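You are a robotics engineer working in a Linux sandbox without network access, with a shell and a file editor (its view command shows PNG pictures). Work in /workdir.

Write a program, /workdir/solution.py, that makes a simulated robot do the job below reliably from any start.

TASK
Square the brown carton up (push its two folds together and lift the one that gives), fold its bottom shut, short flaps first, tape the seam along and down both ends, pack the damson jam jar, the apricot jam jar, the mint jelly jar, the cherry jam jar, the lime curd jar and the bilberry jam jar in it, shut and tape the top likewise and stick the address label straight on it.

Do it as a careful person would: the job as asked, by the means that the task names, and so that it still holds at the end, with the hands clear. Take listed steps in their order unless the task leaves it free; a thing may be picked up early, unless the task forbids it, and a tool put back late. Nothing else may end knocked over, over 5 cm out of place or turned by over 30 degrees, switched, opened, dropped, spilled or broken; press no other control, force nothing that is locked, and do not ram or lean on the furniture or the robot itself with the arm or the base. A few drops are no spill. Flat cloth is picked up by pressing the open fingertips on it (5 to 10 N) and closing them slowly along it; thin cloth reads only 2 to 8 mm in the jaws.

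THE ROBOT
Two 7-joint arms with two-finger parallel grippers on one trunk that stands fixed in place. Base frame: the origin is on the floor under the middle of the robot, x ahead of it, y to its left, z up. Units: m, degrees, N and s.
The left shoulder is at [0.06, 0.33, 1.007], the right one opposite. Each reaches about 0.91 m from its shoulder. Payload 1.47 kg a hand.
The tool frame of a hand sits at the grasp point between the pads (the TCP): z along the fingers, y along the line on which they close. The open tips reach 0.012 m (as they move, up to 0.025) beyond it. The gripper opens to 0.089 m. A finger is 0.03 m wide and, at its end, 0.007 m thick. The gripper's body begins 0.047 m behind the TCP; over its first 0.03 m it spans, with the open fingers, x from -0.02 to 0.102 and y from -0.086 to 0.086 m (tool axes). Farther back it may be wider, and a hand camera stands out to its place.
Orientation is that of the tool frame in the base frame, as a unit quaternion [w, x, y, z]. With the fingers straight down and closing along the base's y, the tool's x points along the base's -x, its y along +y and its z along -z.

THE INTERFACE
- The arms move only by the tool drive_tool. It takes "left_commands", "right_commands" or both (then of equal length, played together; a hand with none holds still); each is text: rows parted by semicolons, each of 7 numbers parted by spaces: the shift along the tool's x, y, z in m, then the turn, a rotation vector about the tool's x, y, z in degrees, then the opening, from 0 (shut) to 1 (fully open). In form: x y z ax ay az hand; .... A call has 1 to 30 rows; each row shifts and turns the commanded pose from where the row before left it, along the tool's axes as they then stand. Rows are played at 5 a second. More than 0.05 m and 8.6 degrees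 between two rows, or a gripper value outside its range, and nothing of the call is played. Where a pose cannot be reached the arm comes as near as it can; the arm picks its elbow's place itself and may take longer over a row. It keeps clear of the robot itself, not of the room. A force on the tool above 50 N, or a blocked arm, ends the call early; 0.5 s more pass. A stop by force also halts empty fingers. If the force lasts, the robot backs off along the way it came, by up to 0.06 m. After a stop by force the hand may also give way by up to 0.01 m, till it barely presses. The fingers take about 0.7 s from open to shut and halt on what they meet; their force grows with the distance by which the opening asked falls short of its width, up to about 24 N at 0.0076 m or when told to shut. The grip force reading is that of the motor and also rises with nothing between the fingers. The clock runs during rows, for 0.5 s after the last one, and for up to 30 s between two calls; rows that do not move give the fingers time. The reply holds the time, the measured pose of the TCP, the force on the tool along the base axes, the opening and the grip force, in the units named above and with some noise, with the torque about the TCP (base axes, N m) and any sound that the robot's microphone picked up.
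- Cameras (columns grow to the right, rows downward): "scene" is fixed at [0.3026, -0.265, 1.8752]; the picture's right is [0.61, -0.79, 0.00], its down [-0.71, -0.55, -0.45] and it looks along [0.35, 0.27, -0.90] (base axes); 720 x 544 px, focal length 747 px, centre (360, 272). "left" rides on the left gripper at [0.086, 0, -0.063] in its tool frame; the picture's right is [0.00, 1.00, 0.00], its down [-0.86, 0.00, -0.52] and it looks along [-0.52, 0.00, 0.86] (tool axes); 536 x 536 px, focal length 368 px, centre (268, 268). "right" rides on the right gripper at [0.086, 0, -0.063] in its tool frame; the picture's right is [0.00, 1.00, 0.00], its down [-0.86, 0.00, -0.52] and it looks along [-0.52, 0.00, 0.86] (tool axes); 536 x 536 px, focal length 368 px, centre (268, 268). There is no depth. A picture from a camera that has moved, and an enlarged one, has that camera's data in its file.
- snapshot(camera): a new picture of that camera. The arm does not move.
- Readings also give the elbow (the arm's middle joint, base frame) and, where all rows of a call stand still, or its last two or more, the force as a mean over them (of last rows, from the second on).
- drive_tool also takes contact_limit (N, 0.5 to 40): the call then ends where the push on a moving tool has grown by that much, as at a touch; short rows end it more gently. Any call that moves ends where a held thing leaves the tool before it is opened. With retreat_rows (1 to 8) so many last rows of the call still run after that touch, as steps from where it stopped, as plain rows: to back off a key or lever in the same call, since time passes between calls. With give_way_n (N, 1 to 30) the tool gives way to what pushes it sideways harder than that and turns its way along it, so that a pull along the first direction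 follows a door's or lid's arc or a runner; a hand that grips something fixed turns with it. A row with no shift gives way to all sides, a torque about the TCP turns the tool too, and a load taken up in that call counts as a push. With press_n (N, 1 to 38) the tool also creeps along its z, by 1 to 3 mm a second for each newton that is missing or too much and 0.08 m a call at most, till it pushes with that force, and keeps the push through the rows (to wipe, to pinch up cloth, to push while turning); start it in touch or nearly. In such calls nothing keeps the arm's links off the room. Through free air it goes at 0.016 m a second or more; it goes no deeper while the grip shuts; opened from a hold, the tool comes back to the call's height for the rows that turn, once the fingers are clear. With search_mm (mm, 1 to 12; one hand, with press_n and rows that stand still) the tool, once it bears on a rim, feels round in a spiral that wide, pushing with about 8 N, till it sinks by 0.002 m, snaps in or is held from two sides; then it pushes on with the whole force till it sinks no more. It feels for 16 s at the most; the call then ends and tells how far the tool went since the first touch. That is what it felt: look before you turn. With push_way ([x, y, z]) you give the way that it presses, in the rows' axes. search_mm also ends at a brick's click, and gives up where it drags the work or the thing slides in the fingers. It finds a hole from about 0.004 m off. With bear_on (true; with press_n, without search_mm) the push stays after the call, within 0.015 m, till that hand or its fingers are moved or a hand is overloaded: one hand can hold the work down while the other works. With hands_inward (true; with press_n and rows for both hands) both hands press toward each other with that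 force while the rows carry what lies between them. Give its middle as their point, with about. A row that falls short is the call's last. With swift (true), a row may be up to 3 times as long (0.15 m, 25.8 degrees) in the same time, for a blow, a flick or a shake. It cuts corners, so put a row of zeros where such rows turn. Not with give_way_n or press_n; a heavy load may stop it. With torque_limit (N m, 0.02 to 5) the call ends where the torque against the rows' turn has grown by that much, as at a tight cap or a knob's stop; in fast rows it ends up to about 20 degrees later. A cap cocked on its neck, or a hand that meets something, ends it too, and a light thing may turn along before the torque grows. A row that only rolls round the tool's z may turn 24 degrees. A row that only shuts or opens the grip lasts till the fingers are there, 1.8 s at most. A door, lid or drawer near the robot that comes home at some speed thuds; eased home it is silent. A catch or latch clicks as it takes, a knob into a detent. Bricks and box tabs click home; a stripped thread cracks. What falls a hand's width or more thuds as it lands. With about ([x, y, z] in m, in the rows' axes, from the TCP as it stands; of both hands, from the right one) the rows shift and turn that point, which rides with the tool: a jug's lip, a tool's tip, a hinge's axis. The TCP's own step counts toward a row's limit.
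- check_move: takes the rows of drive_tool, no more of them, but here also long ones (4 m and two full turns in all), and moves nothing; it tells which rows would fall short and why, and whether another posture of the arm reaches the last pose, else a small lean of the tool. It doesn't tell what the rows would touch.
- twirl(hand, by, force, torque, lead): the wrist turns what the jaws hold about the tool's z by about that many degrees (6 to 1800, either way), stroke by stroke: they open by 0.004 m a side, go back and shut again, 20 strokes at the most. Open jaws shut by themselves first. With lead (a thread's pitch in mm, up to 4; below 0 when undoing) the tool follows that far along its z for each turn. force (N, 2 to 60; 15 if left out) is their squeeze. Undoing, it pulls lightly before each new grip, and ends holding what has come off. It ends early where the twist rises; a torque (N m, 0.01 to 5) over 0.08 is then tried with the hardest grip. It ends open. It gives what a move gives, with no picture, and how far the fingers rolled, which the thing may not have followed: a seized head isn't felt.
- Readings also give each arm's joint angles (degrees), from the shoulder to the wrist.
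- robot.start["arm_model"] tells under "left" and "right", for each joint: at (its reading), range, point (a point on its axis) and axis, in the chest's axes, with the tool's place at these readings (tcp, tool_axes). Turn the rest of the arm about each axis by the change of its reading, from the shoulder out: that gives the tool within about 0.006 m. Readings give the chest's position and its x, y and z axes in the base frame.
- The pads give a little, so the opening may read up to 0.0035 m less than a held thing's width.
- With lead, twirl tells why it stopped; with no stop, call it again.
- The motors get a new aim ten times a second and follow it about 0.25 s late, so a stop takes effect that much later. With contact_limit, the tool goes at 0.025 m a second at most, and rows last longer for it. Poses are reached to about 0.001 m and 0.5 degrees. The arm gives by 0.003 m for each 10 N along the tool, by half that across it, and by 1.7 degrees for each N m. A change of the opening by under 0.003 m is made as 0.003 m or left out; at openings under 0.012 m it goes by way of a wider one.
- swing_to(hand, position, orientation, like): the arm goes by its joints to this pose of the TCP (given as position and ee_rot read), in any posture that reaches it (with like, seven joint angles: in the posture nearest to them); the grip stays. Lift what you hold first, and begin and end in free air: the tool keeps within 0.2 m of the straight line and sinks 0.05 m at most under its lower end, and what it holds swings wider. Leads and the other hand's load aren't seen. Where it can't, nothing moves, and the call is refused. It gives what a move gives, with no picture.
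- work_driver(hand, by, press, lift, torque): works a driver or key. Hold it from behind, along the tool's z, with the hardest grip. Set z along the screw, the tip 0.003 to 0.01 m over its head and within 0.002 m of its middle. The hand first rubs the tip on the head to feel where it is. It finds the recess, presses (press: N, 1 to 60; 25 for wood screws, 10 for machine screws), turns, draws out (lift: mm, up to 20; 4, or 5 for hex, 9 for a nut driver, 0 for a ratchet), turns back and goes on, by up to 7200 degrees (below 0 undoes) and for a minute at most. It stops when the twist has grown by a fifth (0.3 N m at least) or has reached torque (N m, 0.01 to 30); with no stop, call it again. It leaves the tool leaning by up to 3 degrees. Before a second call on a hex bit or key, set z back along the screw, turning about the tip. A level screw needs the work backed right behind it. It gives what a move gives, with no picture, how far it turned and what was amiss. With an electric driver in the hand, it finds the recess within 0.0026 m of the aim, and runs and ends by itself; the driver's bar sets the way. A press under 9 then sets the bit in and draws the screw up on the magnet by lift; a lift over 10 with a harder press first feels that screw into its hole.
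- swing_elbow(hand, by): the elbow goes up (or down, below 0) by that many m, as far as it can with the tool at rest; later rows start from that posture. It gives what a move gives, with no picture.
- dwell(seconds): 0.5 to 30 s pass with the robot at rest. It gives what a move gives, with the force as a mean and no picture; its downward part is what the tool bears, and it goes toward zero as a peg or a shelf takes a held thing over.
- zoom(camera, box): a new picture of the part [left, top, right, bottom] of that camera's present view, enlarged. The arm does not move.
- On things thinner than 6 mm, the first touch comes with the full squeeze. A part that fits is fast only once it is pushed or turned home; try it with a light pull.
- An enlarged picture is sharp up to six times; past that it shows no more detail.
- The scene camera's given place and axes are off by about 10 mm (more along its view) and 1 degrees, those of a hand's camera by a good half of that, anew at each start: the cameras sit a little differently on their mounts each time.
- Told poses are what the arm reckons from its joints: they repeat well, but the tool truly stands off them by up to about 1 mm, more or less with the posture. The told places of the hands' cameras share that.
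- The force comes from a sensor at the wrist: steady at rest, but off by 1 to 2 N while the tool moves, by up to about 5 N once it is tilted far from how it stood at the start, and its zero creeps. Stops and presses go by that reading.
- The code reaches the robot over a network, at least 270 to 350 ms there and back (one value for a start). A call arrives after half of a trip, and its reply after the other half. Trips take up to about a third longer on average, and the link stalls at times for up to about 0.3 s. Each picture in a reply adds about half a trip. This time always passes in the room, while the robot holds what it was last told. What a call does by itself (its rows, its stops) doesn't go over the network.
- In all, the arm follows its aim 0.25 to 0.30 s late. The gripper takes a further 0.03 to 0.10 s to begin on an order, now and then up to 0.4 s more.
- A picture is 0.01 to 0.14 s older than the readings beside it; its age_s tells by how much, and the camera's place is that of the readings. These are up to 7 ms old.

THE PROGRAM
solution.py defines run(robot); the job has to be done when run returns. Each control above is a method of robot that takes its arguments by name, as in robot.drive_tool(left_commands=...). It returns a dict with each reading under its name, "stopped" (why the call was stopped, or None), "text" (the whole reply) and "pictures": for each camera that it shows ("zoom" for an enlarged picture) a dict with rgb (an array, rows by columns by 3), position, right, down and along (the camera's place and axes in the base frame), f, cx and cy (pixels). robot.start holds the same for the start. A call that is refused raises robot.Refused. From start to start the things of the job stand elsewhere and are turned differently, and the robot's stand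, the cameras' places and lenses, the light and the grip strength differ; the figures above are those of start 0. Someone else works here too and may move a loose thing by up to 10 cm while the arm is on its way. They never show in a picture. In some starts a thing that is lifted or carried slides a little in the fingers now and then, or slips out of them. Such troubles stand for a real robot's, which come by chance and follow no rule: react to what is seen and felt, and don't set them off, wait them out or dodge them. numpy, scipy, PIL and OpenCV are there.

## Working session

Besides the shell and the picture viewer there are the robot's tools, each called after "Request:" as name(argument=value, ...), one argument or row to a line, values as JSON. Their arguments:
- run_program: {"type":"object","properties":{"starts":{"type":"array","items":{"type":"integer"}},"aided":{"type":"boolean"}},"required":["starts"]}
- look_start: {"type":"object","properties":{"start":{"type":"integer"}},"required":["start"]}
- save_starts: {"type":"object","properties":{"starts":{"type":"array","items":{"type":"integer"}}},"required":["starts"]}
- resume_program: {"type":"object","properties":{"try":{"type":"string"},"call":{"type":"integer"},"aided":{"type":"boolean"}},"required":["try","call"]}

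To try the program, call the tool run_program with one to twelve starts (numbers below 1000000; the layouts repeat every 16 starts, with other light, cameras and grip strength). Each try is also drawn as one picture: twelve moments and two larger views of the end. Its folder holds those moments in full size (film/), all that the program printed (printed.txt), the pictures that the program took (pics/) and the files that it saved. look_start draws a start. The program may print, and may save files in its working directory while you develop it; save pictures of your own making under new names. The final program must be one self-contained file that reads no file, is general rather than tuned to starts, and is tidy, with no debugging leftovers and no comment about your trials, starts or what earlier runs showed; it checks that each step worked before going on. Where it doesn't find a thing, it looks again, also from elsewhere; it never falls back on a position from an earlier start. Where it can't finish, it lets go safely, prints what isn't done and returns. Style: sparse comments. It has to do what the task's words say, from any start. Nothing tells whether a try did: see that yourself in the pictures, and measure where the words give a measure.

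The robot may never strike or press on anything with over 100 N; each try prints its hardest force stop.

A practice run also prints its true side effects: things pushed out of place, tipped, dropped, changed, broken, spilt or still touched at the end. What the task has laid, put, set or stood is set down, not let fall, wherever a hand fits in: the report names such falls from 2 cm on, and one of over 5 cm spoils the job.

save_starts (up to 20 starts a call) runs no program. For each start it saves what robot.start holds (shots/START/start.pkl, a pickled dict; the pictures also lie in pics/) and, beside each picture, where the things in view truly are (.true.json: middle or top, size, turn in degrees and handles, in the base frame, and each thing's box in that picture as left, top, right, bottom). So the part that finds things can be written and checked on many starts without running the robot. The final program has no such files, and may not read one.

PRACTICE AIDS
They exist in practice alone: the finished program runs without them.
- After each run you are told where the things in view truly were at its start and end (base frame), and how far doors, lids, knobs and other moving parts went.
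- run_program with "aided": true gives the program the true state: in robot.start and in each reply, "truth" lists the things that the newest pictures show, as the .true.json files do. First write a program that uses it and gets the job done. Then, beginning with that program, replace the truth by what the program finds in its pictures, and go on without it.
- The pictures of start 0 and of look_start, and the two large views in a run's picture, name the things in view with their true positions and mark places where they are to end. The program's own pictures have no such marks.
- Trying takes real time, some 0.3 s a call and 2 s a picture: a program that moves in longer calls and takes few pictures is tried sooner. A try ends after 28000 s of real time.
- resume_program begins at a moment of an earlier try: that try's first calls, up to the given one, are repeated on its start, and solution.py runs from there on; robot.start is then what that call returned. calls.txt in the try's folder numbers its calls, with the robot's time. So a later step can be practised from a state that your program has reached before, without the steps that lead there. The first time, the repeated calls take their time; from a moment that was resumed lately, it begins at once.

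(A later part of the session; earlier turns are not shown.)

```bash
cd /workdir/dev; cat p0_core.py; cat b.sh mk.sh lg.sh; cat p3_dev.py
```

```text
"""Erects a carton, packs six jars in it, tapes it shut and labels it."""
import colorsys
import re
from functools import partial

import cv2
import numpy as np
from scipy import ndimage
from scipy.optimize import least_squares, linear_sum_assignment
from scipy.spatial import KDTree
from scipy.spatial.transform import Rotation

A = np.array
norm = np.linalg.norm
X, Y, Z = np.eye(3)
SIDE = {'left': 1, 'right': -1}
TABLE = 0.74
STROKE = 0.0888
WRIST = 0.247
REACH = 0.685
CAMERA = A([0.086, 0, -0.063])
GAZE = A([-0.5174, 0, 0.8557])


class Snag(Exception):
    """A step did not work out."""


class Slip(Snag):
    """A held thing has left the fingers."""


def unit(v):
    return A(v, float) / norm(v)


def cos(deg):
    return np.cos(np.radians(deg))


def sin(deg):
    return np.sin(np.radians(deg))


def wrap(deg, period=360):
    return (deg + period / 2) % period - period / 2


def heading(deg):
    return A([cos(deg), sin(deg), 0])


def azimuth(v):
    return np.degrees(np.arctan2(v[1], v[0]))


def level(p, z):
    return A([p[0], p[1], z])


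def rot(axis, deg):
    return Rotation.from_rotvec(unit(axis) * deg, degrees=True).as_matrix()


def turn_between(R, S):
    return Rotation.from_matrix(R.T @ S).as_rotvec(degrees=True)


def frame(z, x):
    """Tool axes as columns, from the fingers' direction and the camera's side."""
    z = unit(z)
    x = unit(x - z * (x @ z))
    return np.column_stack([x, np.cross(z, x), z])


def hanging(roll, tilt=(0, 0, 0)):
    """Tool axes with the fingers down and the camera toward roll, then tilted by a rotation vector."""
    return Rotation.from_rotvec(tilt, degrees=True).as_matrix() @ frame(-Z, heading(roll))


def tilt_and_roll(R):
    axis = np.cross(-Z, R[:, 2])
    tilt = axis / (norm(axis) + 1e-12) * np.degrees(np.arctan2(norm(axis), -R[2, 2]))
    return tilt, azimuth(Rotation.from_rotvec(-tilt, degrees=True).apply(R[:, 0]))


def tip(opening):
    """How far the fingertips reach beyond the TCP."""
    return np.interp(opening, [0, 0.25, 0.5, 0.75, 1], [0.025, 0.0248, 0.0235, 0.019, 0.012])


def touch(point, normal, R, opening=0.0, gap=0.0):
    """Goal that puts the fingertips on a surface."""
    reach = 0.012 * abs(R[:, 0] @ normal) + (opening * STROKE / 2 + 0.003) * abs(R[:, 1] @ normal) + 0.004
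    return point - R[:, 2] * (tip(opening) - 0.004) + normal * (reach + gap), R, opening


def viewpoint(eye, target, top):
    """Goal that has the hand camera look from eye at target, with the picture's top toward top."""
    R = frame(A(target) - eye, top) @ frame(GAZE, X).T
    return eye - R @ CAMERA, R


class Arms:
    """Moves the hands through goals: (position, axes, opening), where None or nothing means unchanged."""

    def __init__(self, robot):
        self.robot = robot
        self.last = robot.start
        self.heard = []
        self.holding = {}
        self.shoulder = {h: A(self.last['chest position']) + [0.06, 0.33 * s, 0] for h, s in SIDE.items()}
        self.aim = {h: (*self.pose(h), min(1.0, self.gap(h) / STROKE)) for h in SIDE}

    def call(self, name, **kw):
        reply = getattr(self.robot, name)(**kw)
        if 'left_position' in reply:
            self.last = reply
        for sounds in re.findall(r'heard: (.*)', reply['text']):
            self.heard += re.findall(r'\w+', sounds)
        return reply

    def pose(self, h):
        w, x, y, z = self.last[h + '_ee_rot']
        return A(self.last[h + '_position']), Rotation.from_quat([x, y, z, w]).as_matrix()

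    def gap(self, h):
        return self.last[h + '_opening']

    def force(self, h):
        return A(self.last[h + '_wrist_force'])

    def stretch(self, h, p, R):
        return p - WRIST * R[:, 2] - self.shoulder[h]

    def reaches(self, h, p, R, *_):
        return norm(self.stretch(h, p, R)) < REACH

    def within_reach(self, h, p, R, opening=None):
        """The goal, with the hand tipped toward its shoulder as far as it takes to reach it."""
        for _ in range(30):
            if self.reaches(h, p, R):
                break
            R = rot(np.cross(R[:, 2], p - self.shoulder[h]), 2) @ R
        return p, R, opening

    def swivel(self, h, start, goal):
        """Axes along a leg; wide turns go the way round that keeps the wrist off its end stop."""
        turn = turn_between(start[1], goal[1])
        if norm(turn) < 45:
            return lambda t: start[1] @ Rotation.from_rotvec(t * turn, degrees=True).as_matrix()
        ends = []
        for p, R, _ in (start, goal):
            tilt, roll = tilt_and_roll(R)
            out = azimuth(self.stretch(h, p, R) + 0.1 * X)
            wound = wrap(roll - out)
            joint = SIDE[h] * self.last[h + '_joint angles'][6]
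            if R is start[1] and norm(turn_between(R, self.pose(h)[1])) < 5 and abs(wound - joint) > 270:
                wound += 360 * np.sign(joint)
            ends.append(np.r_[out + wound, tilt])
        mix = lambda t: ends[0] + t * (ends[1] - ends[0])
        return lambda t: hanging(mix(t)[0], mix(t)[1:])

    def trace(self, goals, step, turn):
        """Cuts the way into rows, drawing the wrist in where a turn would carry it out of reach."""
        poses = {h: [self.aim[h]] for h in goals}
        for k in range(max(map(len, goals.values()))):
            legs, rows = {}, 1
            for h, way in goals.items():
                start = poses[h][-1]
                wanted = (*way[k], None, None, None) if k < len(way) else (None,) * 3
                goal = [a if b is None else b for a, b in zip(start, wanted)]
                axes = self.swivel(h, start, goal)
                swept = 10 * max(norm(turn_between(axes(t), axes(t + 0.1))) for t in (0, 0.45, 0.9))
                rows = max(rows, int(np.ceil(max(norm(goal[0] - start[0]) / step, swept / turn) - 1e-3)))
                legs[h] = start, goal, axes
            for h, (start, goal, axes) in legs.items():
                most = max(REACH - 0.01, *(norm(self.stretch(h, p, R)) for p, R, _ in (start, goal)))
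                for t in np.arange(1, rows + 1) / rows:
                    p, R = start[0] + t * (goal[0] - start[0]), axes(t)
                    out = self.stretch(h, p, R)
                    poses[h].append((p - out * max(0, 1 - most / norm(out)), R, start[2] + t * (goal[2] - start[2])))
        return poses

    def go(self, goals, step=0.04, turn=8.0, hold=0, **options):
        """Plays the hands' lists of goals together. Tells whether a touch ended the move."""
        poses = self.trace(goals, step, turn)
        for way in poses.values():
            way += [way[-1]] * hold
        total = len(way) - 1
        for first in range(0, total, 30):
            rows = {h + '_commands': ';'.join(map(self.row, way[first:first + 30], way[first + 1:])) for h, way in poses.items()}
            reply = self.call('drive_tool', **rows, **options)
            stopped = reply['stopped']
            at = re.search(r'stopped in row (\d+)', reply['text'])
            done = min(first + (int(at[1]) if at else 30), total)
            self.aim.update({h: way[done] for h, way in poses.items()})
            if not stopped and 'out of reach' not in reply['text']:
                self.check_holds()
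                continue
            # Any stop takes the push off both hands.
            pushing = {h: [aim] for h, aim in self.aim.items() if h not in poses and norm(aim[0] - self.pose(h)[0]) > 0.003}
            self.aim = {h: (*self.pose(h), aim[2]) for h, aim in self.aim.items()}
            self.check_holds()
            if not stopped or 'contact_limit' not in options and 'left the tool' not in stopped:
                raise Snag(stopped or 'a hand did not reach its goal')
            if 'left the tool' in stopped:
                rest = {h: way[done:] for h, way in poses.items()}
                return self.go({**pushing, **rest}, min(0.045, max(step, 0.01) * 1.1), 8.3, **options)
            if pushing:
                self.go(pushing)
            return True
        return False

    def check_holds(self):
        for h, width in self.holding.items():
            if self.gap(h) < width - 0.008:
                del self.holding[h]
                raise Slip('a thing slipped out of the %s hand' % h)

    @staticmethod
    def row(a, b):
        return ' '.join('%.5f' % v for v in (*a[1].T @ (b[0] - a[0]), *turn_between(a[1], b[1]), b[2]))

    def move(self, h, p=None, R=None, opening=None, **options):
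        return self.go({h: [(p, R, opening)]}, **options)

    def both(self, steps, **options):
        return self.go({h: [s[h] for s in steps] for h in SIDE}, **options)

    def shifted(self, h, by):
        return (self.aim[h][0] + by,)

    def snap(self, camera):
        return self.call('snapshot', camera=camera)['pictures'][camera]

    def grip(self, h, width):
        self.move(h, opening=max(0, width - 0.016) / STROKE, hold=4)
        if abs(self.gap(h) - width) > 0.005:
            raise Snag('the %s hand missed its grip' % h)
        self.holding[h] = width

    def release(self, h, gap):
        self.holding.pop(h, None)
        self.move(h, opening=gap / STROKE, hold=3)

    def rest(self):
        """Brings both hands to their resting places, with the elbows up."""
        homes = {h: (A([0.42, 0.33 * s, 1.12]), hanging(0), 1.0) for h, s in SIDE.items()}
        self.go({h: [(level(self.aim[h][0], max(self.aim[h][0][2], 1.08)),), homes[h]] for h in SIDE})
        for h, (p, R, _) in homes.items():
            if abs(A(self.last[h + '_joint angles'])[[0, 2, 4]]).max() > 25:
                x, y, z, w = Rotation.from_matrix(R).as_quat()
                try:
                    self.call('swing_to', hand=h, position=p.tolist(), orientation=[w, x, y, z], like=[0, 0, 0, 110, 0, 70, 0])
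                    self.aim[h] = (*self.pose(h), 1.0)
                except self.robot.Refused:
                    pass
#!/bin/bash
# b.sh "config line" [extra.py] : dev build
cd /workdir/dev; sed "s/^#CONFIG/$1/" p3_dev.py | sed "/^#EXTRA/r ${2:-/dev/null}" | cat p0_core.py p1_vision.py p2_job.py - > /workdir/solution.py; python3 -m py_compile /workdir/solution.py
#!/bin/bash
# usage: mk.sh file1 file2 ...
cd /workdir/dev; cat "$@" > /workdir/solution.py; python3 -m py_compile /workdir/solution.py
#!/bin/bash
# lg.sh run start from to [J|T]: compact log
awk -v a=$3 -v b=$4 '/^\[/{n=substr($1,2)+0} n>=a && n<=b' /workdir/runs/$(printf %03d $1)_start$2/log.txt | grep -v '^  ' | sed -E 's/<<module>:[0-9]+//; s/<attempt:[0-9]+//; s/ drive / /; s/; the commanded pose.*//' | { if [[ "$5" != *J* ]]; then sed -E 's/ J\([^)]*\)//g'; else cat; fi; } | { if [[ "$5" != *T* ]]; then sed -E 's/ T\([^)]*\)//g'; else cat; fi; } | cut -c1-260


import glob, os, pickle, sys, time, traceback, json
RESUME = None
FIRST, LAST = 0, 99
#CONFIG
LOG = []


def fmt(v, k=3):
    return ' '.join('%.*f' % (k, x) for x in v)


def log(*a):
    with open('log.txt', 'a') as f:
        print(*a, file=f)


def truth_line(T):
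    s = []
    for n, t in T.items():
        if 'now' in t:
            w = n.split()[2:]
            s.append('%s%s=%.0f' % (w[0][0].upper(), w[1][0], t['now']))
    s.sort()
    if 'brown carton inside' in T: s.append('in %s yaw %s' % (T['brown carton inside']['top'], T['brown carton inside']['yaw']))
    if 'red tape gun' in T and T['red tape gun']['centre'][2] > 0.775: s.append('gun %s tilt %s' % (T['red tape gun']['centre'], T['red tape gun']['tilt']))
    if 'brown carton' in T: s.append('tilt %s' % T['brown carton'].get('tilt'))
    return ' '.join(s)


_call = Arms.call
def call(self, name, **kw):
    self.n = CALLS[0] = getattr(self, 'n', 0) + 1
    who = [f.name + ':' + str(f.lineno) for f in traceback.extract_stack()[:-1] if f.name not in ('go', 'move', 'both', 'snap', 'view', 'run', '<listcomp>', '<lambda>')][-2:]
    try:
        r = _call(self, name, **kw)
    except Exception as e:
        log('[%d]' % self.n, name, who, 'REFUSED', str(e)[:200]); raise
    L = self.last
    s = '[%d t=%.0f] %s %s' % (self.n, L['clock'], name[:5], '<'.join(who[::-1]))
    if name == 'snapshot':
        T = {t['name']: t for t in r.get('truth', [])}
        self.truth = T
        s += ' ' + kw['camera'] + ' ' + truth_line(T)
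        if T: json.dump(T, open('truth_%03d.json' % self.n, 'w'))
    else:
        for h in SIDE:
            if h + '_commands' in kw or kw.get('hand') == h or norm(self.force(h)) > 7:
                s += ' | %s %s F(%s) T(%s) o=%.1f J(%s)' % (h[0].upper(), fmt(L[h + '_position']), fmt(self.force(h), 1), fmt(L[h + '_torque'], 2), 1000 * self.gap(h), fmt(L[h + '_joint angles'], 0))
        known = ('clock', 'left_', 'right_', 'chest', 'left joints', 'right joints')
        s += ' ' + ' '.join('TOUCH' if 'as much as was asked' in l else l[:170] for l in r['text'].split('\n') if l and not l.startswith(known))
    log(s)
    return r
Arms.call = call


def true_carton(job, state, hands):
    T = job.arms.truth
    t = T['brown carton inside']
    if state == 'tube':
        yaw = wrap(t['yaw'] + 90)
        return np.r_[place([[0.045, 0, 0]], [*t['top'][:2], yaw])[0, :2], yaw]
    return np.r_[t['top'][:2], job.carton[2] + wrap(t['yaw'] - job.carton[2], 180)]


_find = Job.find_carton
def find_carton(self, state, before=None):
    expected = self.carton.copy()
    try:
        return _find(self, state, before)
    finally:
        try: true = true_carton(self, state, SIDE)
        except Exception: true = self.carton
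        log('CARTON', state, self.arms.n, 2, 'height', self.height, 'expected', fmt(expected), 'true', fmt(true), 'err', fmt((self.carton - true) * [1000, 1000, 1], 1))
Job.find_carton = find_carton
_init = Snag.__init__
def snag_init(self, *a):
    _init(self, *a); f = traceback.extract_stack()[-2]
    log('SNAG', a, f.name, f.lineno); print('snag', CALLS[0], *a)
Snag.__init__ = snag_init
CALLS = [0]
def logged(name):
    f = globals()[name]
    def g(*a, **k):
        r = f(*a, **k); log('VISION', name, np.array2string(np.hstack(r), precision=3) if r is not None and not isinstance(r, float) and (not isinstance(r, tuple) or r[0] is not None) else r); return r
    globals()[name] = g
for _n in ('find_tube', 'taped_share', 'find_label', 'find_flat', 'find_gun'): logged(_n)


#EXTRA

def run(robot):
    job = Job(robot)
    first = 0
    if robot.start['clock'] > 0:
        for f in glob.glob('/workdir/runs/*/state_*.pkl'):
            if '/%03d_' % RESUME in f:
                d = pickle.load(open(f, 'rb'))
                if norm(A(d['at']) - np.r_[robot.start['left_position'], robot.start['right_position']]) < 0.001 and abs(d['clock'] - robot.start['clock']) < 3:
                    job.__dict__.update(d['job']); job.arms.aim, job.arms.n, first = d['aim'], d['n'], d['k']
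        assert first, 'no state'
    for k, (name, step) in list(enumerate(job.steps()))[first:LAST + 1]:
        L = job.arms.last
        pickle.dump(dict(job={a: b for a, b in job.__dict__.items() if a != 'arms'}, aim=job.arms.aim, n=getattr(job.arms, 'n', 0), k=k,
                         at=np.r_[L['left_position'], L['right_position']], clock=L['clock']), open('state_%02d.pkl' % k, 'wb'))
        log('=== STEP', k, name, getattr(step, '__name__', ''), 'after call', getattr(job.arms, 'n', 0))
        try:
            job.attempt(step) if hasattr(job, 'attempt') else step()
        except Exception as e:
            log(traceback.format_exc())
            print('FAILED step', k, name, repr(e)[:200], 'call', job.arms.n)
            job.arms.snap('scene')
            return
    job.arms.snap('scene')
    print('done', job.arms.last['clock'])
```

```bash
cd /workdir/dev; cat p1_vision.py
```

```text
JARS = {'damson jam': 262, 'apricot jam': 33, 'mint jelly': 145, 'cherry jam': 357, 'lime curd': 54, 'bilberry jam': 214}
LID = 0.805
LID_RADIUS = 0.023
# The carton is measured from the middle of its walls, with x along the seam.
LONG, WIDE, HIGH = 0.123, 0.089, 0.0525


def ring(count):
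    angles = np.arange(count) * 360 / count
    return np.column_stack([cos(angles), sin(angles), np.zeros(count)])


def blur(image, sigma):
    return cv2.GaussianBlur(image, (0, 0), sigma)


def sample(image, uv):
    """Interpolated values of an image at (column, row) places."""
    flat = np.float32(uv).reshape(-1, 2)
    size = len(flat)
    grid = np.resize(flat, (-(-size // 1000), 1000, 2))
    values = cv2.remap(image, grid, None, cv2.INTER_LINEAR, borderMode=cv2.BORDER_REPLICATE)
    return values.reshape(-1, *image.shape[2:])[:size].reshape(*uv.shape[:-1], *image.shape[2:])


def tones(rgb):
    """Lightness, redness and yellowness, as logarithms so that the light's strength drops out."""
    r, g, b = np.moveaxis(np.log(rgb + 8), -1, 0)
    return np.stack([(r + g + b) / 3, r - g, g - b], -1)


def peaks(score, least, apart):
    rows, columns = np.nonzero((score >= ndimage.maximum_filter(score, apart)) & (score > least))
    return sorted(zip(rows, columns), key=lambda at: -score[at])


class View:
    """A hand camera's picture, with the camera's place corrected for how it sits on its mount."""

    def __init__(self, picture, hand, gap, mount):
        self.hand = hand
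        self.rgb = np.float32(picture['rgb'])
        self.smoothed = {}
        self.told = A(picture['position']), np.column_stack([picture[k] for k in ('right', 'down', 'along')])
        self.f, self.centre = picture['f'], A([picture['cx'], picture['cy']])
        self.remount(mount)
        self.open = self.clear_of_fingers(gap)

    def remount(self, mount):
        self.eye = self.told[0] + self.told[1] @ mount[:3]
        self.axes = self.told[1] @ Rotation.from_rotvec(mount[3:]).as_matrix()

    def clear_of_fingers(self, gap):
        mask = np.ones(self.rgb.shape[:2], np.float32)
        axes = np.column_stack([Y, np.cross(GAZE, Y), GAZE])
        for s in (-1, 1):
            corners = A([[x, s * (gap / 2 + y), z] for x in (-0.016, 0.016)
                         for y, z in ((0, tip(gap / STROKE)), (0.008, tip(gap / STROKE)), (0.03, -0.04), (-0.01, -0.05))])
            seen = (corners - CAMERA) @ axes
            cv2.fillConvexPoly(mask, cv2.convexHull(np.int32(self.centre + self.f * seen[:, :2] / seen[:, 2:])), 0)
        mask = cv2.erode(mask, np.ones((45, 45)))
        mask[:2] = mask[-2:] = mask[:, :2] = mask[:, -2:] = 0
        return mask

    def project(self, points):
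        seen = (points - self.eye) @ self.axes
        return self.centre + self.f * seen[..., :2] / np.maximum(seen[..., 2:], 1e-3)

    def on_plane(self, uv, z):
        ray = self.axes @ np.r_[(uv - self.centre) / self.f, 1]
        return self.eye + ray * (z - self.eye[2]) / ray[2]

    def colours(self, points):
        return sample(self.rgb, self.project(points))

    def tones(self, sigma):
        if sigma not in self.smoothed:
            self.smoothed[sigma] = blur(tones(self.rgb), sigma)
        return self.smoothed[sigma]

    def shows(self, points):
        return sample(self.open, self.project(points)) > 0.99

    def overhead(self, z, pitch, reach=0.42):
        """The picture laid on a level plane: places, colours and where they are valid."""
        steps = np.arange(-reach, reach, pitch)
        x, y = np.meshgrid(self.eye[0] + steps, self.eye[1] + steps, indexing='ij')
        places = np.dstack([x, y, np.full_like(x, z)])
        return places, self.colours(places), self.shows(places)


def disc_contrast(image, inner, outer):
    """How far an image falls off outward, on all but a few sides, around each pixel."""
    at = lambda shift: np.roll(image, tuple(-np.round(shift[:2]).astype(int)), (0, 1))
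    falls = np.sort([at(inner * d) - at(outer * d) for d in ring(16)], 0)
    return falls[2:8].mean(0)


def fit_circle(view, centre, radius, channel, slack=0.005):
    """Middle of a level disc that is brighter in channel than what lies round it, and the share of its rim found."""
    spokes = ring(48)
    radii = radius + np.arange(-slack, slack, 0.00025)
    for _ in range(2):
        profile = channel(view.colours(centre + spokes[:, None] * radii[:, None]))
        fall = -ndimage.gaussian_filter(profile, (0.7, 3), order=(0, 1), mode=('wrap', 'nearest'))
        found = radii[fall.argmax(1)] - radius
        miss = lambda q: spokes[:, :2] @ q[:2] + q[2] - found
        fit = least_squares(miss, np.zeros(3), loss='cauchy', f_scale=0.0005)
        centre = centre + np.r_[fit.x[:2], 0]
    return centre, np.mean(abs(fit.fun) < 0.0012) * (abs(fit.x[2]) < 0.002)


def gingham(view, centre):
    """How strongly a disc is chequered, the colour that its dark checks take away, and how white it is."""
    steps = np.arange(-16, 16) * 0.001
    offsets = np.dstack([*np.meshgrid(steps, steps), np.zeros((32, 32))])
    patch = view.colours(centre + offsets)
    grey = patch.sum(2)
    window = np.outer(np.hanning(32), np.hanning(32))
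    power = abs(np.fft.fft2((grey - grey.mean()) * window, (128, 128))) ** 2
    waves = np.hypot(*np.meshgrid(*[np.fft.fftfreq(128)] * 2))
    crossed = np.minimum(power, np.roll(np.rot90(power), 1, 0))
    checks = crossed[(waves > 1 / 10) & (waves < 1 / 7)].max() / power.sum() * 100
    low, high = np.quantile(grey, [0.3, 0.7])
    light, dark = patch[grey >= high].mean(0), patch[grey <= low].mean(0)
    return checks, 1 - dark / light, np.median(patch.min(2))


def mismatch(name, hues):
    """How far the hues seen on a lid lie from that of the named jar."""
    return np.median([abs(wrap(hue - JARS[name])) for hue in hues if hue is not None] or [25])


def find_lids(view, z=LID):
    """Middles and hues of the jar lids that a picture shows. A lid in glare has no hue."""
    pitch = 0.002
    places, rgb, valid = view.overhead(z, pitch)
    blue = blur(rgb[..., 2], 1.1)
    score = disc_contrast(blue, 0.018 / pitch, 0.028 / pitch) / (blur(blue, 4) + 20) * ndimage.minimum_filter(valid, 27)
    lids = []
    for at in peaks(score, 0.05, 15)[:12]:
        centre, rim = fit_circle(view, places[at], LID_RADIUS, lambda c: c[..., 2] + 0.5 * c[..., 1])
        checks, tint, white = gingham(view, centre)
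        chequered = checks > 0.22 and tint.max() > 0.04
        if (chequered and rim > 0.45 or white > 235 and rim > 0.7) and all(norm(centre - other) > 0.03 for other, _ in lids):
            lids.append((centre, 360 * colorsys.rgb_to_hsv(*1 - tint)[0] if chequered else None))
    return lids


def gather(sightings, within):
    """Groups sightings, each of which begins with a place, by that place."""
    groups = []
    for sighting in sightings:
        near = [g for g in groups if norm(np.mean([s[0] for s in g], 0) - sighting[0]) < within]
        if near:
            near[0].append(sighting)
        else:
            groups.append([sighting])
    return groups


def calibrate(views):
    """How the two cameras sit on their mounts, such that all pictures agree on where the lids are."""
    groups = gather([(c, view, view.project(c)) for view in views for c, _ in find_lids(view)], 0.035)
    leeway = np.tile([0.006] * 3 + [0.012] * 3, 2)

    def miss(q):
        for view in views:
            view.remount(q[:6] if view.hand == 'left' else q[6:])
        places = [A([view.on_plane(uv, LID) for _, view, uv in group]) for group in groups]
        return np.concatenate([(p - p.mean(0)).ravel() / 0.0005 for p in places] + [0.5 * q / leeway])

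    q = least_squares(miss, np.zeros(12), x_scale=leeway).x
    q = least_squares(miss, q, x_scale=leeway, loss='cauchy', f_scale=2).x
    return {'left': q[:6], 'right': q[6:]}


def place(points, poses):
    """Points of a thing's own frame, for each of its poses (x, y, yaw)."""
    x, y, yaw = np.moveaxis(A(poses, float)[..., None, :], -1, 0)
    a, b, z = np.moveaxis(A(points, float), -1, 0)
    c, s = cos(yaw), sin(yaw)
    return np.stack(np.broadcast_arrays(x + c * a - s * b, y + s * a + c * b, z), -1)


def sides(corners):
    return list(zip(corners, np.roll(corners, -1, 0)))


def rectangle(x0, x1, y0, y1, z):
    return A([[x0, y0, z], [x1, y0, z], [x1, y1, z], [x0, y1, z]])


class Outline:
    """A thing's edges, in short pieces. A step tells how the tones change from an edge's right to its left."""

    def __init__(self, edges, step=None, panels=(), piece=0.04):
        pieces = []
        for a, b in edges:
            count = max(1, round(norm(b - a) / piece))
            along = (np.arange(4 * count) + 0.5) / (4 * count)
            pieces.append((a + along[:, None] * (b - a)).reshape(count, 4, 3))
        self.pieces = np.concatenate(pieces)
        self.step, self.panels = step, panels

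    def unhidden(self, view, pose):
        points = place(self.pieces.reshape(-1, 3), pose)
        seen = view.shows(points)
        for panel in self.panels:
            corner, a, _, b = place(panel, pose)
            normal = unit(np.cross(a - corner, b - corner))
            depth = (points - corner) @ normal
            share = depth / (depth - (view.eye - corner) @ normal + 1e-9)
            hit = points + share[:, None] * (view.eye - points) - corner
            inside = [abs(hit @ side / (side @ side) - 0.5) < 0.5 - 0.003 / norm(side) for side in (a - corner, b - corner)]
            seen &= ~((abs(depth) > 0.005) & (share > 0) & (share < 1) & inside[0] & inside[1])
        return self.pieces[seen.reshape(-1, 4).all(1)]

    def strengths(self, view, pieces, poses, sigma):
        uv = view.project(place(pieces.reshape(-1, 3), poses)).reshape(len(poses), -1, 4, 2)
        run = uv[:, :, 3:] - uv[:, :, :1]
        left = run[..., ::-1] * [1, -1] / (norm(run, axis=-1, keepdims=True) + 1e-6) * 1.2 * sigma
        change = (sample(view.tones(sigma), uv + left) - sample(view.tones(sigma), uv - left)).mean(2)
        size = norm(change * [1, 2, 2], axis=-1) if self.step is None else change @ self.step
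        return size / (abs(size) + 0.15)

    def fit(self, views, pose, slack, turn):
        """The best pose within slack and turn of the given one, and how well the edges show there."""
        pose, span = A(pose, float), A([slack, slack, turn])
        radius = norm(self.pieces[..., :2], axis=-1).max()
        for sigma in (4, 2, 1, 1):
            pitch = A([1, 1, np.degrees(1 / radius)]) * min(0.0013 * sigma, span[0] / 3)
            grids = [np.arange(-n, n + 1) * p for n, p in zip(np.ceil(span / pitch), pitch)]
            poses = pose + np.stack(np.meshgrid(*grids), -1).reshape(-1, 3)
            seen = [(view, self.unhidden(view, pose)) for view in views]
            seen = [(view, pieces) for view, pieces in seen if len(pieces)]
            count = sum(len(pieces) for _, pieces in seen)
            if count < len(self.pieces) / 5:
                return pose, 0.0
            score = np.concatenate([sum(self.strengths(view, pieces, batch, sigma).sum(1) for view, pieces in seen)
                                    for batch in np.array_split(poses, 1 + len(poses) // 2000)]) / count
            pose, span = poses[score.argmax()], 1.2 * pitch
        return pose, score.max()


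class Plan:
    """The table top seen from above, put together from several pictures."""
    PITCH = 0.004

    def __init__(self, views):
        self.xs, self.ys = np.arange(0.2, 1.05, self.PITCH), np.arange(-0.8, 0.8, self.PITCH)
        x, y = np.meshgrid(self.xs, self.ys, indexing='ij')
        self.places = np.dstack([x, y, np.full_like(x, TABLE)])
        layers = np.ma.masked_array([sample(view.tones(1), view.project(self.places)) for view in views],
                                    [np.dstack([~view.shows(self.places)] * 3) for view in views])
        self.tones = np.float32(np.ma.median(layers, 0).filled(0))
        self.light, self.red, self.yellow = np.moveaxis(self.tones, -1, 0)
        self.brown = (self.yellow > 0.16) & (self.yellow > self.red - 0.12)

    def at(self, image, points):
        return sample(np.float32(image), (points[..., 1::-1] - [self.ys[0], self.xs[0]]) / self.PITCH)

    def front_edge(self):
        share = self.brown[self.xs < 0.6][:, abs(self.ys + 0.05) < 0.5].mean(1)
        return self.xs[np.cumsum(share - 0.45).argmin()] + self.PITCH / 2

    def free_top(self, edge):
        """Places for a jar's lid that lie well inside the table's top."""
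        top = ndimage.binary_closing(self.brown, iterations=3)[self.xs > edge + 0.02][:40].mean(0) > 0.4
        left, right = self.ys[ndimage.binary_opening(top, iterations=5)][[-1, 0]]
        return block([edge + 0.045, right + 0.05, LID], [0.8, left - 0.05, LID], 0.012)[::2]

    def card(self):
        """The two ends of the instruction card's foot."""
        white = (abs(self.yellow) < 0.16) & (abs(self.red) < 0.16) & (self.light > np.median(self.light[self.brown]) - 0.3)
        white &= self.places[..., 0] > self.front_edge() + 0.2
        white = ndimage.binary_opening(ndimage.binary_closing(white, iterations=2), iterations=2)
        parts, count = ndimage.label(white)
        if not count:
            return None
        part = parts == 1 + np.bincount(parts.ravel())[1:].argmax()
        columns = np.nonzero(part.any(0))[0]
        foot = self.places[part.argmax(0)[columns], columns, :2]
        if len(foot) < 50:
            return None
        lines = [(a, unit(b - a)) for a, b in zip(foot[::2], foot[30::2])]
        on_line = max((abs((foot - a) @ [d[1], -d[0]]) < 0.007 for a, d in lines), key=np.sum)
        line, ends = np.polyfit(foot[on_line, 1], foot[on_line, 0], 1), foot[on_line][[0, -1], 1]
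        return np.column_stack([np.polyval(line, ends), ends, [TABLE] * 2])


def flat_outline():
    half = [(0.133, 0.035), (0.133, 0.202), (0.05, 0.202), (0.05, 0.206)]
    half = [(0.05, -0.206), (0.05, -0.202), (0.137, -0.202), (0.137, 0.035)] + half
    corners = A([(x, y, TABLE + 0.007) for x, y in half + [(-x, y) for x, y in half[::-1]]])
    edges = [(a, b) for a, b in sides(corners) if norm(b - a) > 0.01]
    return Outline(edges, A([0, -0.5, -1.5]))


def find_flat(views):
    """Pose of the flat carton; its x runs from the bottom flaps to the top flaps."""
    plan = Plan(views)
    inner, outer = (Outline(sides(rectangle(-0.137 - m, 0.137 + m, -0.205 - m, 0.205 + m, 0)), piece=1).pieces.reshape(-1, 3) for m in (-0.01, 0.01))
    poses = np.stack(np.meshgrid(np.arange(0.44, 0.8, 0.008), np.arange(-0.3, 0.25, 0.008), np.arange(-45, 46, 3)), -1).reshape(-1, 3)
    within, without = place(inner, poses), place(outer, poses)
    contrast = np.clip(abs(plan.at(plan.yellow, without) - plan.at(plan.yellow, within)), 0, 0.12) * plan.at(plan.brown, within)
    score = contrast.mean(1) - plan.at(plan.yellow, within).std(1)
    return flat_outline().fit(views, poses[score.argmax()], 0.012, 4)


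def tube_outline(angle):
    """The opened carton lying on a long wall, with its x along the tube and its end walls at angle."""
    shift, top = 0.085 * cos(angle), TABLE + 0.004 + 0.17 * sin(angle)
    low, high = rectangle(-0.135, 0.135, shift - 0.123, shift + 0.123, TABLE), rectangle(-0.136, 0.136, -shift - 0.122, -shift + 0.122, top)
    walls = [A([low[k], low[k + 1], high[k + 1], high[k]]) for k in (0, 2)]
    return Outline(sides(low) + sides(high) + list(zip(low, high)), panels=walls + [high])


def box_outline(state, height):
    """The standing carton, with its upper flaps open, spread, folded or shut."""
    low, rim = (rectangle(-LONG, LONG, -WIDE, WIDE, z) for z in (TABLE, height + 0.051))
    panels = [A([*foot, *head[::-1]]) for foot, head in zip(sides(low), sides(rim))]
    edges = sides(low) + list(zip(low, rim))
    angles = {'open': (0, 0), 'spread': (-33, 0), 'folded': (48, 90), 'shut': (90, 90)}[state]
    for k, (a, b) in enumerate(sides(rim)):
        angle, along = angles[k % 2], unit(b - a)
        out = (0.083 if k % 2 else 0.086) * (rot(along, -angle) @ Z)
        flap = A([a + 0.003 * along, b - 0.003 * along, b - 0.003 * along + out, a + 0.003 * along + out])
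        panels.append(flap)
        edges += [(a, b)] * bool(angle) + sides(flap)[1:] * (angle < 90)
    return Outline(edges, panels=panels)


def find_tube(views, near):
    """Pose of the lying carton, how well it shows, and the angle of its walls."""
    pose, _ = tube_outline(80).fit(views, near, 0.12, 15)
    return max(((*tube_outline(angle).fit(views, pose, 0.025, 4), angle) for angle in range(60, 100, 4)), key=lambda f: f[1])


def taped_share(views, pose, top):
    """The share of the seam that is more orange than the flaps beside it."""
    line = lambda v: place([[u, v, top] for u in np.linspace(-0.11, 0.11, 23)], pose)
    taped = False
    for view in views:
        orange = [sample(view.tones(1), view.project(line(v))) @ [0, 1, 1] for v in (-0.008, 0.008, -0.05, 0.05)]
        taped |= np.minimum(*orange[:2]) - np.maximum(*orange[2:]) > 0.12
    return taped.mean()


def find_gun(views):
    """Pose of the lying tape gun: its roller's place, and the way from its handle to there."""
    redness = lambda rgb: tones(rgb) @ np.float32([0, 1, -1])
    hubs = []
    for view in views:
        places, rgb, valid = view.overhead(0.798, 0.003)
        score = disc_contrast(blur(redness(rgb), 1), 9, 14) * ndimage.minimum_filter(valid, 25)
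        for at in peaks(score, 0.4, 15)[:1]:
            centre, rim = fit_circle(view, places[at], 0.0365, redness)
            if rim > 0.6:
                hubs.append((centre, view))
    if not hubs:
        return None
    group = max(gather(hubs, 0.02), key=len)
    hub = np.mean([centre for centre, _ in group], 0)
    yaws = np.arange(-180, 180, 0.25)
    poses = np.column_stack([np.tile(hub[:2], (len(yaws), 1)), yaws])
    score = 0
    for _, view in group:
        lines = [place([[a, b - 0.027, 0.778] for a in np.linspace(-0.17, -0.08, 10)], poses) for b in (-0.006, 0.006, -0.019, 0.019)]
        red = [np.clip(redness(view.colours(line)), -0.1, 0.6) for line in lines]
        score += ((red[0] + red[1] - red[2] - red[3]) * view.shows(lines[0])).mean(1)
    yaw = yaws[ndimage.gaussian_filter1d(score, 6, mode='wrap').argmax()]
    return np.r_[place([[0.1055, -0.058, 0]], [*hub[:2], yaw])[0, :2], yaw]


def find_label(views, z=0.816, near=None):
    """Pose of the label, with its x from the bar code to the heading."""
    white = Outline(sides(rectangle(-0.057, 0.057, -0.038, 0.038, z)), A([0.5, -0.5, -0.5]))
    band = Outline(sides(rectangle(-0.026, -0.010, -0.033, 0.033, z)), A([0, 1, -0.5]))
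    found = []
    for view in views:
        places, rgb, valid = view.overhead(z, 0.004)
        blue = np.log(rgb[..., 2] + 30)
        score = disc_contrast(blur(blue, 2), 6, 16) * ndimage.minimum_filter(valid, 15)
        for at in peaks(score, 0.15, 15)[:3] if near is None else [None]:
            pose, fit = white.fit([view], [*(places[at] if near is None else near)[:2], 0], 0.025, 90)
            ways = A([pose, pose + [0, 0, 180]])
            red = band.strengths(view, band.pieces, ways, 2).mean(1)
            found.append((fit + red.max(), ways[red.argmax()]))
    if not found:
        return None, 0
    score, pose = max(found, key=lambda f: f[0])
    pose, fit = white.fit(views, pose, 0.004, 3)
    return np.r_[pose[:2], wrap(pose[2])], score
```

```bash
cd /workdir/dev; sed -n 1,380p p2_job.py
```

```text
JAR_WIDTH = 0.05
JAR_GRIP = 0.8
LEANS = (0, 15, 30, 45)
SLOTS = [(u, v) for u in (-0.042, 0.042) for v in (-0.056, 0, 0.056)]
PACKED_LID = LID + 0.008
ON_FLAPS, UPRIGHT, LYING = 0.876, 0.7925, 0.828
WORK_YAW = -15
GUN_GRIP = A([-0.203, 0.032, 0.773])
ROLLER = A([0.203, 0.032, 0.004])
ROLLER_RADIUS = 0.0125
FEEDER_TOP = 0.816


def seat(pose, z, turn=np.eye(3)):
    """A function that takes a goal from a thing's own frame into the base frame."""
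    axes = rot(Z, pose[2]) @ turn
    return lambda p, R, opening=None: (level(pose, z) + axes @ p, axes @ R, opening)


def pair(at, goals):
    return {h: at(*goal) for h, goal in goals.items()}


def moved(goal, by):
    return (goal[0] + by, *goal[1:])


def backed(goal, distance):
    return moved(goal, -distance * goal[1][:, 2])


def block(low, high, pitch=0.015):
    grids = [np.linspace(a, b, 2 + int((b - a) / pitch)) for a, b in zip(low, high)]
    return np.stack(np.meshgrid(*grids), -1).reshape(-1, 3)


def hand_distance(points, goals):
    """How near a hand comes to each of the points on its way through the goals."""
    nearest = np.full(len(points), np.inf)
    for p, R, opening in goals:
        w = opening * STROKE / 2
        boxes = A([[[-0.016, w, -0.012], [0.016, w + 0.008, tip(opening)]], [[-0.016, w, -0.03], [0.016, w + 0.022, -0.012]],
                   [[-0.02, 0, -0.06], [0.02, w + 0.04, -0.03]], [[-0.04, 0, -0.3], [0.04, 0.05, -0.047]],
                   [[-0.057, 0, -0.121], [0, 0.03, -0.081]], [[0, 0, -0.095], [0.107, 0.045, -0.06]]])
        seen = (points - p) @ R
        seen[:, 1] = abs(seen[:, 1])
        outside = np.maximum(np.maximum(boxes[:, None, 0] - seen, seen - boxes[:, None, 1]), 0)
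        nearest = np.minimum(nearest, norm(outside, axis=-1).min(0))
    return nearest


def clearance(points, goals):
    return hand_distance(points, goals).min(initial=1.0)


def rectangle_distance(points, pose, half):
    seen = (points - level(pose, 0)) @ rot(Z, pose[2])
    return norm(np.maximum(abs(seen[..., :2]) - half, 0), axis=-1)


def fold_grips(angle, squeeze):
    """The hands at the two folds of a carton that has opened by angle, measured from the left fold."""
    reach = tip(0.5)
    fold = A([0, -0.24 - 0.17 * cos(angle), 0.002 + 0.17 * sin(angle)])
    R = rot(X, np.degrees(np.arctan2(fold[2] - 0.004, -fold[1])) * -1) @ hanging(-90)
    right = fold - R @ [squeeze - 0.015, 0, reach - 0.006 - 0.01 * min(1, angle / 60)]
    lean = 0.9 * max(0, angle - 45)
    L = rot(X, -lean) @ hanging(-90)
    height = 0.0025 + 0.03 * sin(lean)
    inward = squeeze + ((height - 0.004) * cos(angle) / sin(angle) if lean else 0)
    return {'left': (A([0, -inward, height]) - L @ [0.015, 0, reach], L, 0.5), 'right': (right, R, 0.5)}


def squaring(flat, advance, x):
    """The hands' goals that open the flat carton and bring it straight, and where it lies on the way."""
    start = np.r_[place([[0, 0.205, 0]], flat)[0, :2], flat[2]]
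    end = A([x, flat[1] + 0.205 - advance, 0])
    steps, covered = [], []
    for angle in np.r_[2:16:1.2, 16:30:2.4, 30:105:3.7]:
        fold = start + (end - start) * (cos(2) - cos(angle)) / (cos(2) - cos(104))
        steps.append(pair(seat(fold, TABLE), fold_grips(angle, np.interp(angle, [16, 30, 60, 90], [0.014, 0.01, 0.004, 0.001]))))
        half = 0.12 + 0.085 * max(0, cos(angle))
        covered.append((np.r_[place([[0, -half, 0]], fold)[0, :2], fold[2]], (0.137, half)))
    return pair(seat(start, TABLE), fold_grips(2, -0.007)), steps, covered, end


def clasp(half, height, tilt, squeeze, camera):
    """Fingertips on the walls at y = +-half, the hands leaning toward z by tilt and their cameras toward camera * z."""
    corner = 0.012 * np.sign(tilt)
    goals = {}
    for h, s in SIDE.items():
        R = frame(-s * cos(tilt) * Y - sin(tilt) * Z, camera * Z)
        goals[h] = A([0, s * (half + 0.004 - squeeze), height + corner]) - R @ [corner * camera, 0, tip(0.55) - 0.004], R, 0.55
    return goals


def flap_pinches(angle, opening, leans, beyond=0.0):
    """The hands at the edges of the long flaps, which stand outward by angle."""
    goals = {}
    for (h, s), lean in zip(SIDE.items(), leans):
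        edge = A([0, s * 0.087, 0.0505]) + rot(X, -s * angle) @ [0, 0, 0.0865 + beyond]
        goals[h] = edge, rot(X, -s * min(angle, 66)) @ rot(Y, -lean) @ hanging(0), opening
    return goals


def on_flap(outward, along, angle, radius):
    """Place and normal on the outside of a flap that is folded in by angle."""
    hinge = outward * (0.121 if outward[0] else 0.087) + Z * (0.047 if outward[0] else 0.0505)
    normal = outward * cos(angle) + Z * sin(angle)
    return hinge + along + radius * (Z * cos(angle) - outward * sin(angle)) + 0.002 * normal, normal


def short_flap_pushes(angle, gap=0.0):
    """The open left hand pushes the far flap, and ends astride both; the right one pushes the near flap."""
    L = rot(Y, -25 * max(0, 1 - angle / 80)) @ rot(X, -22) @ hanging(-90)
    p = touch(*on_flap(X, 0.022 * Y, angle, 0.0745), L, 0, gap)[0] + 0.013 * L[:, 2] + STROKE / 2 * L[:, 1]
    R = rot(Z, 15) @ rot(Y, -55) @ hanging(0)
    return {'left': (p, L, 1.0), 'right': touch(*on_flap(-X, 0.015 * Y, angle, 0.055), R, 0, gap)}


def long_flap_push(h, angle, gap=0.0):
    s = SIDE[h]
    return touch(*on_flap(s * Y, -0.02 * X, angle, 0.07), rot(X, -55 * s) @ hanging(0), 0, gap)


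class Job:
    def __init__(self, robot):
        self.arms = Arms(robot)
        self.mounts = {h: np.zeros(6) for h in SIDE}
        self.jars, self.packed, self.taken = {}, {}, {}
        self.work = self.gun = self.label = self.carton = self.height = None
        self.state = 'flat'
        self.retries = 0

    # Looking

    def view(self, h):
        return View(self.arms.snap(h), h, self.arms.gap(h), self.mounts[h])

    def aside(self, h):
        """Shifts the cameras' places for a second look."""
        return A([(0, 0, 0), (0.03, 0.04 * SIDE[h], 0), (-0.04, -0.02 * SIDE[h], 0.02)][self.retries % 3])

    def look_round(self):
        """Pictures of the whole table, from three places for each hand."""
        self.arms.rest()
        ways = {}
        for h, s in SIDE.items():
            ways[h] = [viewpoint(self.aside(h) + [0.56, 0.42 * s, 1.22], [0.6, 0.33 * s, TABLE], -s * Y),
                       viewpoint(self.aside(h) + [0.46, 0.25 * s, 1.27], [0.53, 0.25 * s, TABLE], X),
                       viewpoint(self.aside(h) + [0.54, 0.16 * s, 1.2], [0.6, 0.26 * s, TABLE], s * Y)][::s]
        views = []
        for k in range(3):
            self.arms.go({h: [(*ways[h][k], 1.0)] for h in SIDE}, hold=1)
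            views += [self.view(h) for h in SIDE]
        self.arms.rest()
        return views

    def look_down(self, h, target, top, height=0.3):
        eye = target + height * Z + self.aside(h)
        while not self.arms.reaches(h, *viewpoint(eye, target, top)):
            eye = eye + 0.02 * unit(level(self.arms.shoulder[h] - eye, 0))
        self.arms.move(h, *viewpoint(eye, target, top), 1.0, hold=1)
        return self.view(h)

    def look_at_carton(self):
        middle = level(self.carton, self.height)
        goals = {h: viewpoint(middle + [-0.12, 0.24 * s, 0.3] + self.aside(h), middle, Z) for h, s in SIDE.items()}
        self.arms.go({h: [(level(self.arms.aim[h][0], max(self.arms.aim[h][0][2], goal[0][2])),), (*goal, 1.0)]
                      for h, goal in goals.items()}, hold=1)
        return [self.view(h) for h in SIDE]

    def find_carton(self, state, before=None):
        """Finds the carton, and checks that it has gone from the state before to this one."""
        for _ in range(3):
            views = self.look_at_carton()
            if state == 'tube':
                pose, fit, angle = find_tube(views, self.carton)
                changed = angle > 66
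            else:
                outline = box_outline(state, self.height)
                pose, fit = max((outline.fit(views, self.carton, *span) for span in ((0.02, 6), (0.12, 20))), key=lambda f: f[1])
                changed = before is None or fit > box_outline(before, self.height).fit(views, pose, 0.004, 1)[1]
            shift, self.carton = norm((pose - self.carton)[:2]), pose
            if shift < 0.04:
                break
        if fit < 0.38:
            raise Snag('the carton is not to be seen')
        if not changed:
            raise Snag('the carton has sprung back')
        self.state = state
        return views

    def name_jars(self, views):
        """Gives each jar that is not packed yet the place of the lid that matches its colour best."""
        groups = gather([lid for view in views for lid in find_lids(view)], 0.02)
        groups = [g for g in groups if all(norm(g[0][0] - p) > 0.03 for p in self.packed.values())]
        names = [name for name in JARS if name not in self.packed]
        if len(groups) < len(names):
            raise Snag('not all jars are to be seen')
        costs = A([[mismatch(name, [hue for _, hue in g]) + 10 / len(g) for g in groups] for name in names]).reshape(len(names), len(groups))
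        self.jars = {names[i]: np.median([c for c, _ in groups[k]], 0) for i, k in zip(*linear_sum_assignment(costs))}

    def follow_jars(self, view):
        """Notes where the jars in a picture stand now. Tells their names."""
        lids = [lid for lid in find_lids(view) if all(norm(lid[0] - p) > 0.03 for p in self.packed.values())]
        names = list(self.jars)
        costs = A([[mismatch(name, [hue]) + 300 * norm(c - self.jars[name]) for c, hue in lids] for name in names])
        seen = {names[i]: lids[k][0] for i, k in zip(*linear_sum_assignment(np.minimum(costs, 50))) if costs[i, k] < 50}
        self.jars.update(seen)
        return list(seen)

    def survey(self):
        """Finds all the things on the table; the first time, it also calibrates the cameras and chooses where to work."""
        views = self.look_round()
        if self.work is None:
            self.mounts = calibrate(views)
        self.name_jars(views)
        gun, (label, whiteness) = find_gun(views), find_label(views)
        self.gun = self.gun if gun is None else gun
        self.label = label if whiteness > 0.9 else self.label
        if self.gun is None or self.label is None:
            raise Snag('the tape gun or the label is not to be seen')
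        if self.state == 'flat':
            self.flat, fit = find_flat(views)
            if fit < 0.18:
                raise Snag('the flat carton is not to be seen')
        else:
            self.find_carton(self.state)
        if self.work is None:
            plan = Plan(views)
            edge = plan.front_edge()
            self.card, self.spots = plan.card(), plan.free_top(edge)
            self.work = A([np.clip(edge + 0.135, 0.555, 0.6), 0.01, WORK_YAW])

    # Keeping clear

    def fixtures(self):
        """Points on the things that stay where they are."""
        clouds = [place(block([-0.057, -0.06, TABLE], [0.085, 0.06, FEEDER_TOP]), self.label),
                  place(block([-0.3, 0.018, 0.76], [-0.16, 0.045, 0.785]), self.gun),
                  place(block([-0.16, -0.013, 0.76], [0.013, 0.114, 0.8]), self.gun)]
        if self.card is not None:
            foot = np.linspace(*self.card, 30)
            clouds += [foot + up * A([0.3, 0, 1]) for up in np.arange(0, 0.28, 0.015)]
        return np.concatenate(clouds)

    def obstacles(self, without=None):
        rim = np.concatenate([ring(12) * JAR_WIDTH / 2 - depth * Z for depth in (0, 0.02, 0.04)] + [np.zeros((1, 3))])
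        clouds = [self.fixtures()] + [p + rim for name, p in self.jars.items() if name != without]
        if self.state == 'spread':
            clouds.append(place(box_outline('spread', self.height).pieces.reshape(-1, 3), self.carton))
        return np.concatenate(clouds)

    def plan_squaring(self):
        """The least shift of the flat carton, and the least advance of its left fold, that leave the hands room."""
        fixtures = self.fixtures()
        shifts = sorted(block([-0.1, -0.12, 0], [0.04, 0.12, 0], 0.0201), key=norm)
        for shift in [np.zeros(3)] + shifts:
            for advance in (0.15, 0.2):
                ready, steps, covered, _ = squaring(self.flat + shift, advance, self.work[0])
                goals = [(h, goal) for step in [ready] + steps[::3] for h, goal in step.items()]
                if all(self.arms.reaches(h, *goal) for h, goal in goals) and clearance(fixtures, [g for _, g in goals]) > 0.008:
                    return shift, advance, [g for _, g in goals], covered
        raise Snag('there is no room to open the carton')

    def in_the_way(self, spots, goals=(), covered=(), margin=0.0):
        rooms = [hand_distance(spots - 0.023 * Z, goals) - 0.043, rectangle_distance(spots, self.work, (0.5, 0.17)) - 0.06,
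                 norm((spots - place([GUN_GRIP], self.gun))[:, :2], axis=1) - 0.1]
        return np.min(rooms + [rectangle_distance(spots, pose, half) - 0.035 for pose, half in covered], 0) < margin

    # Jars

    def jar_grips(self, h, spot, lean):
        out = azimuth(spot - self.arms.shoulder[h])
        for turn in np.arange(-40, 41, 10) if lean else np.arange(-90, 91, 15):
            goal = level(spot, JAR_GRIP - 0.01 * lean / 45), rot(Z, out + turn) @ rot(Y, -lean) @ hanging(0), 0.85
            if self.arms.reaches(h, *moved(goal, 0.09 * Z)) and norm(self.arms.stretch(h, *goal[:2])) > 0.27:
                yield goal, turn

    def best_grip(self, name, spot, hands, leans):
        """Hand, goal and lean for holding a jar at spot, and how much room there is."""
        others = self.obstacles(name)
        others = others[norm(others - spot, axis=1) < 0.35]
        choices = []
        for h in hands:
            for lean in leans:
                for goal, turn in self.jar_grips(h, spot, lean):
                    room = clearance(others, [goal, backed(goal, 0.03), backed(goal, 0.06)])
                    merit = min(room, 0.016) - 1e-4 * lean - 2e-5 * abs(turn) + 0.02 * SIDE[h] * spot[1]
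                    choices.append((merit, h, goal, lean, room))
        return max(choices, key=lambda c: c[0])[1:] if choices else (None, None, 0, -1)

    def travel(self, h, goal, height, **options):
        """Goes to the goal no lower than height."""
        here = self.arms.aim[h]
        way = [(level(p, max(p[2], height)), R) for p, R, *_ in (here, goal)]
        self.arms.go({h: [self.arms.within_reach(h, *g) for g in way] + [goal]}, **options)

    def pick_jar(self, name, leans):
        """Looks at the jar from close by, follows it if it has moved, and lifts it."""
        arms = self.arms
        for _ in range(4):
            spot = self.jars[name]
            h, goal, lean, room = self.best_grip(name, spot, SIDE, leans)
            if room < 0.002:
                raise Snag('there is no way to grip the %s jar' % name)
            for other, s in SIDE.items():
                if other != h and (s * arms.aim[other][0][1] < 0.25 or arms.aim[other][0][2] < 0.88):
                    self.travel(other, (A([0.42, 0.33 * s, 1.05]), hanging(0)), 1.0)
            self.travel(h, backed(goal, 0.11), self.headroom(), hold=1)
            if name not in self.follow_jars(self.view(h)):
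                raise Snag('the %s jar is not where it was' % name)
            if norm(self.jars[name] - spot) < 0.008:
                break
        else:
            raise Snag('the %s jar does not stay put' % name)
        goal = moved(goal, self.jars[name] - spot)
        arms.move(h, *backed(goal, 0.055))
        if arms.move(h, *goal, contact_limit=6):
            raise Snag('something is in the way of the %s jar' % name)
        self.lift(h, goal, JAR_WIDTH)
        return h, lean

    def lift(self, h, goal, width):
        self.arms.grip(h, width)
        self.taken[h] = goal[:2]
        self.arms.move(h, goal[0] + 0.07 * Z, step=0.012, hold=1)

    def headroom(self):
        return 0.92 if self.state == 'flat' else 1.0

    def set_down(self, h, goal, clear, touch=3):
        """Lowers a held thing from clear above the goal till it stands. Tells how much too high it is."""
        self.arms.move(h, *moved(goal, clear * Z)[:2])
        self.arms.move(h, *moved(goal, -0.008 * Z)[:2], step=0.005, contact_limit=touch)
        return self.arms.pose(h)[0][2] - goal[0][2]

    def put(self, h, goal, height):
        """Carries the held thing to the goal, sets it down and leaves it."""
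        arms = self.arms
        self.travel(h, moved(goal, 0.09 * Z)[:2], height)
        self.set_down(h, goal, 0.03)
        arms.release(h, arms.holding[h] + 0.024)
        arms.move(h, *backed(goal, 0.1)[:2])

    def park(self, name, blocked):
        """Moves the jar to a free place, from where the upright hand can take it later."""
        h, lean = self.pick_jar(name, LEANS)
        spots = self.spots[~blocked]
        spots = spots[[self.arms.reaches(h, level(p, 0.93), hanging(0)) for p in spots]]
        room = KDTree(self.obstacles(name)[:, :2]).query(spots[:, :2])[0]
        merit = np.minimum(room, 0.075) - 0.08 * norm(spots - self.jars[name], axis=1)
        for k in np.argsort(-merit)[:60]:
            _, goal, _, gap = self.best_grip(name, spots[k], [h], [lean])
            if room[k] > 0.036 and gap > 0.008:
                self.put(h, goal, self.headroom() - 0.035)
                self.jars[name] = level(goal[0], LID)
                return
        raise Snag('there is no free place for the %s jar' % name)

    def awkward(self, name):
        return self.best_grip(name, self.jars[name], SIDE, [0])[3] < 0.005

    def make_room(self):
        """Moves jars that stand in the way or out of easy reach to the sides, and the flat carton clear of the rest."""
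        seen = True
        for _ in range(20):
            shift, _, goals, covered = self.plan_squaring()
            covered += [(self.flat, (0.137, 0.205))] * bool(shift.any())
            blocking = self.in_the_way(A(list(self.jars.values())), goals, covered)
            names = [name for name, blocks in zip(self.jars, blocking) if blocks or self.awkward(name)]
            if names:
                ease = lambda name: min(self.best_grip(name, self.jars[name], SIDE, LEANS)[3], 0.012) + 0.01 * abs(self.jars[name][1])
                self.park(max(names, key=ease), self.in_the_way(self.spots, goals, covered, 0.008))
                seen = False
            elif not seen:
                self.survey()
```

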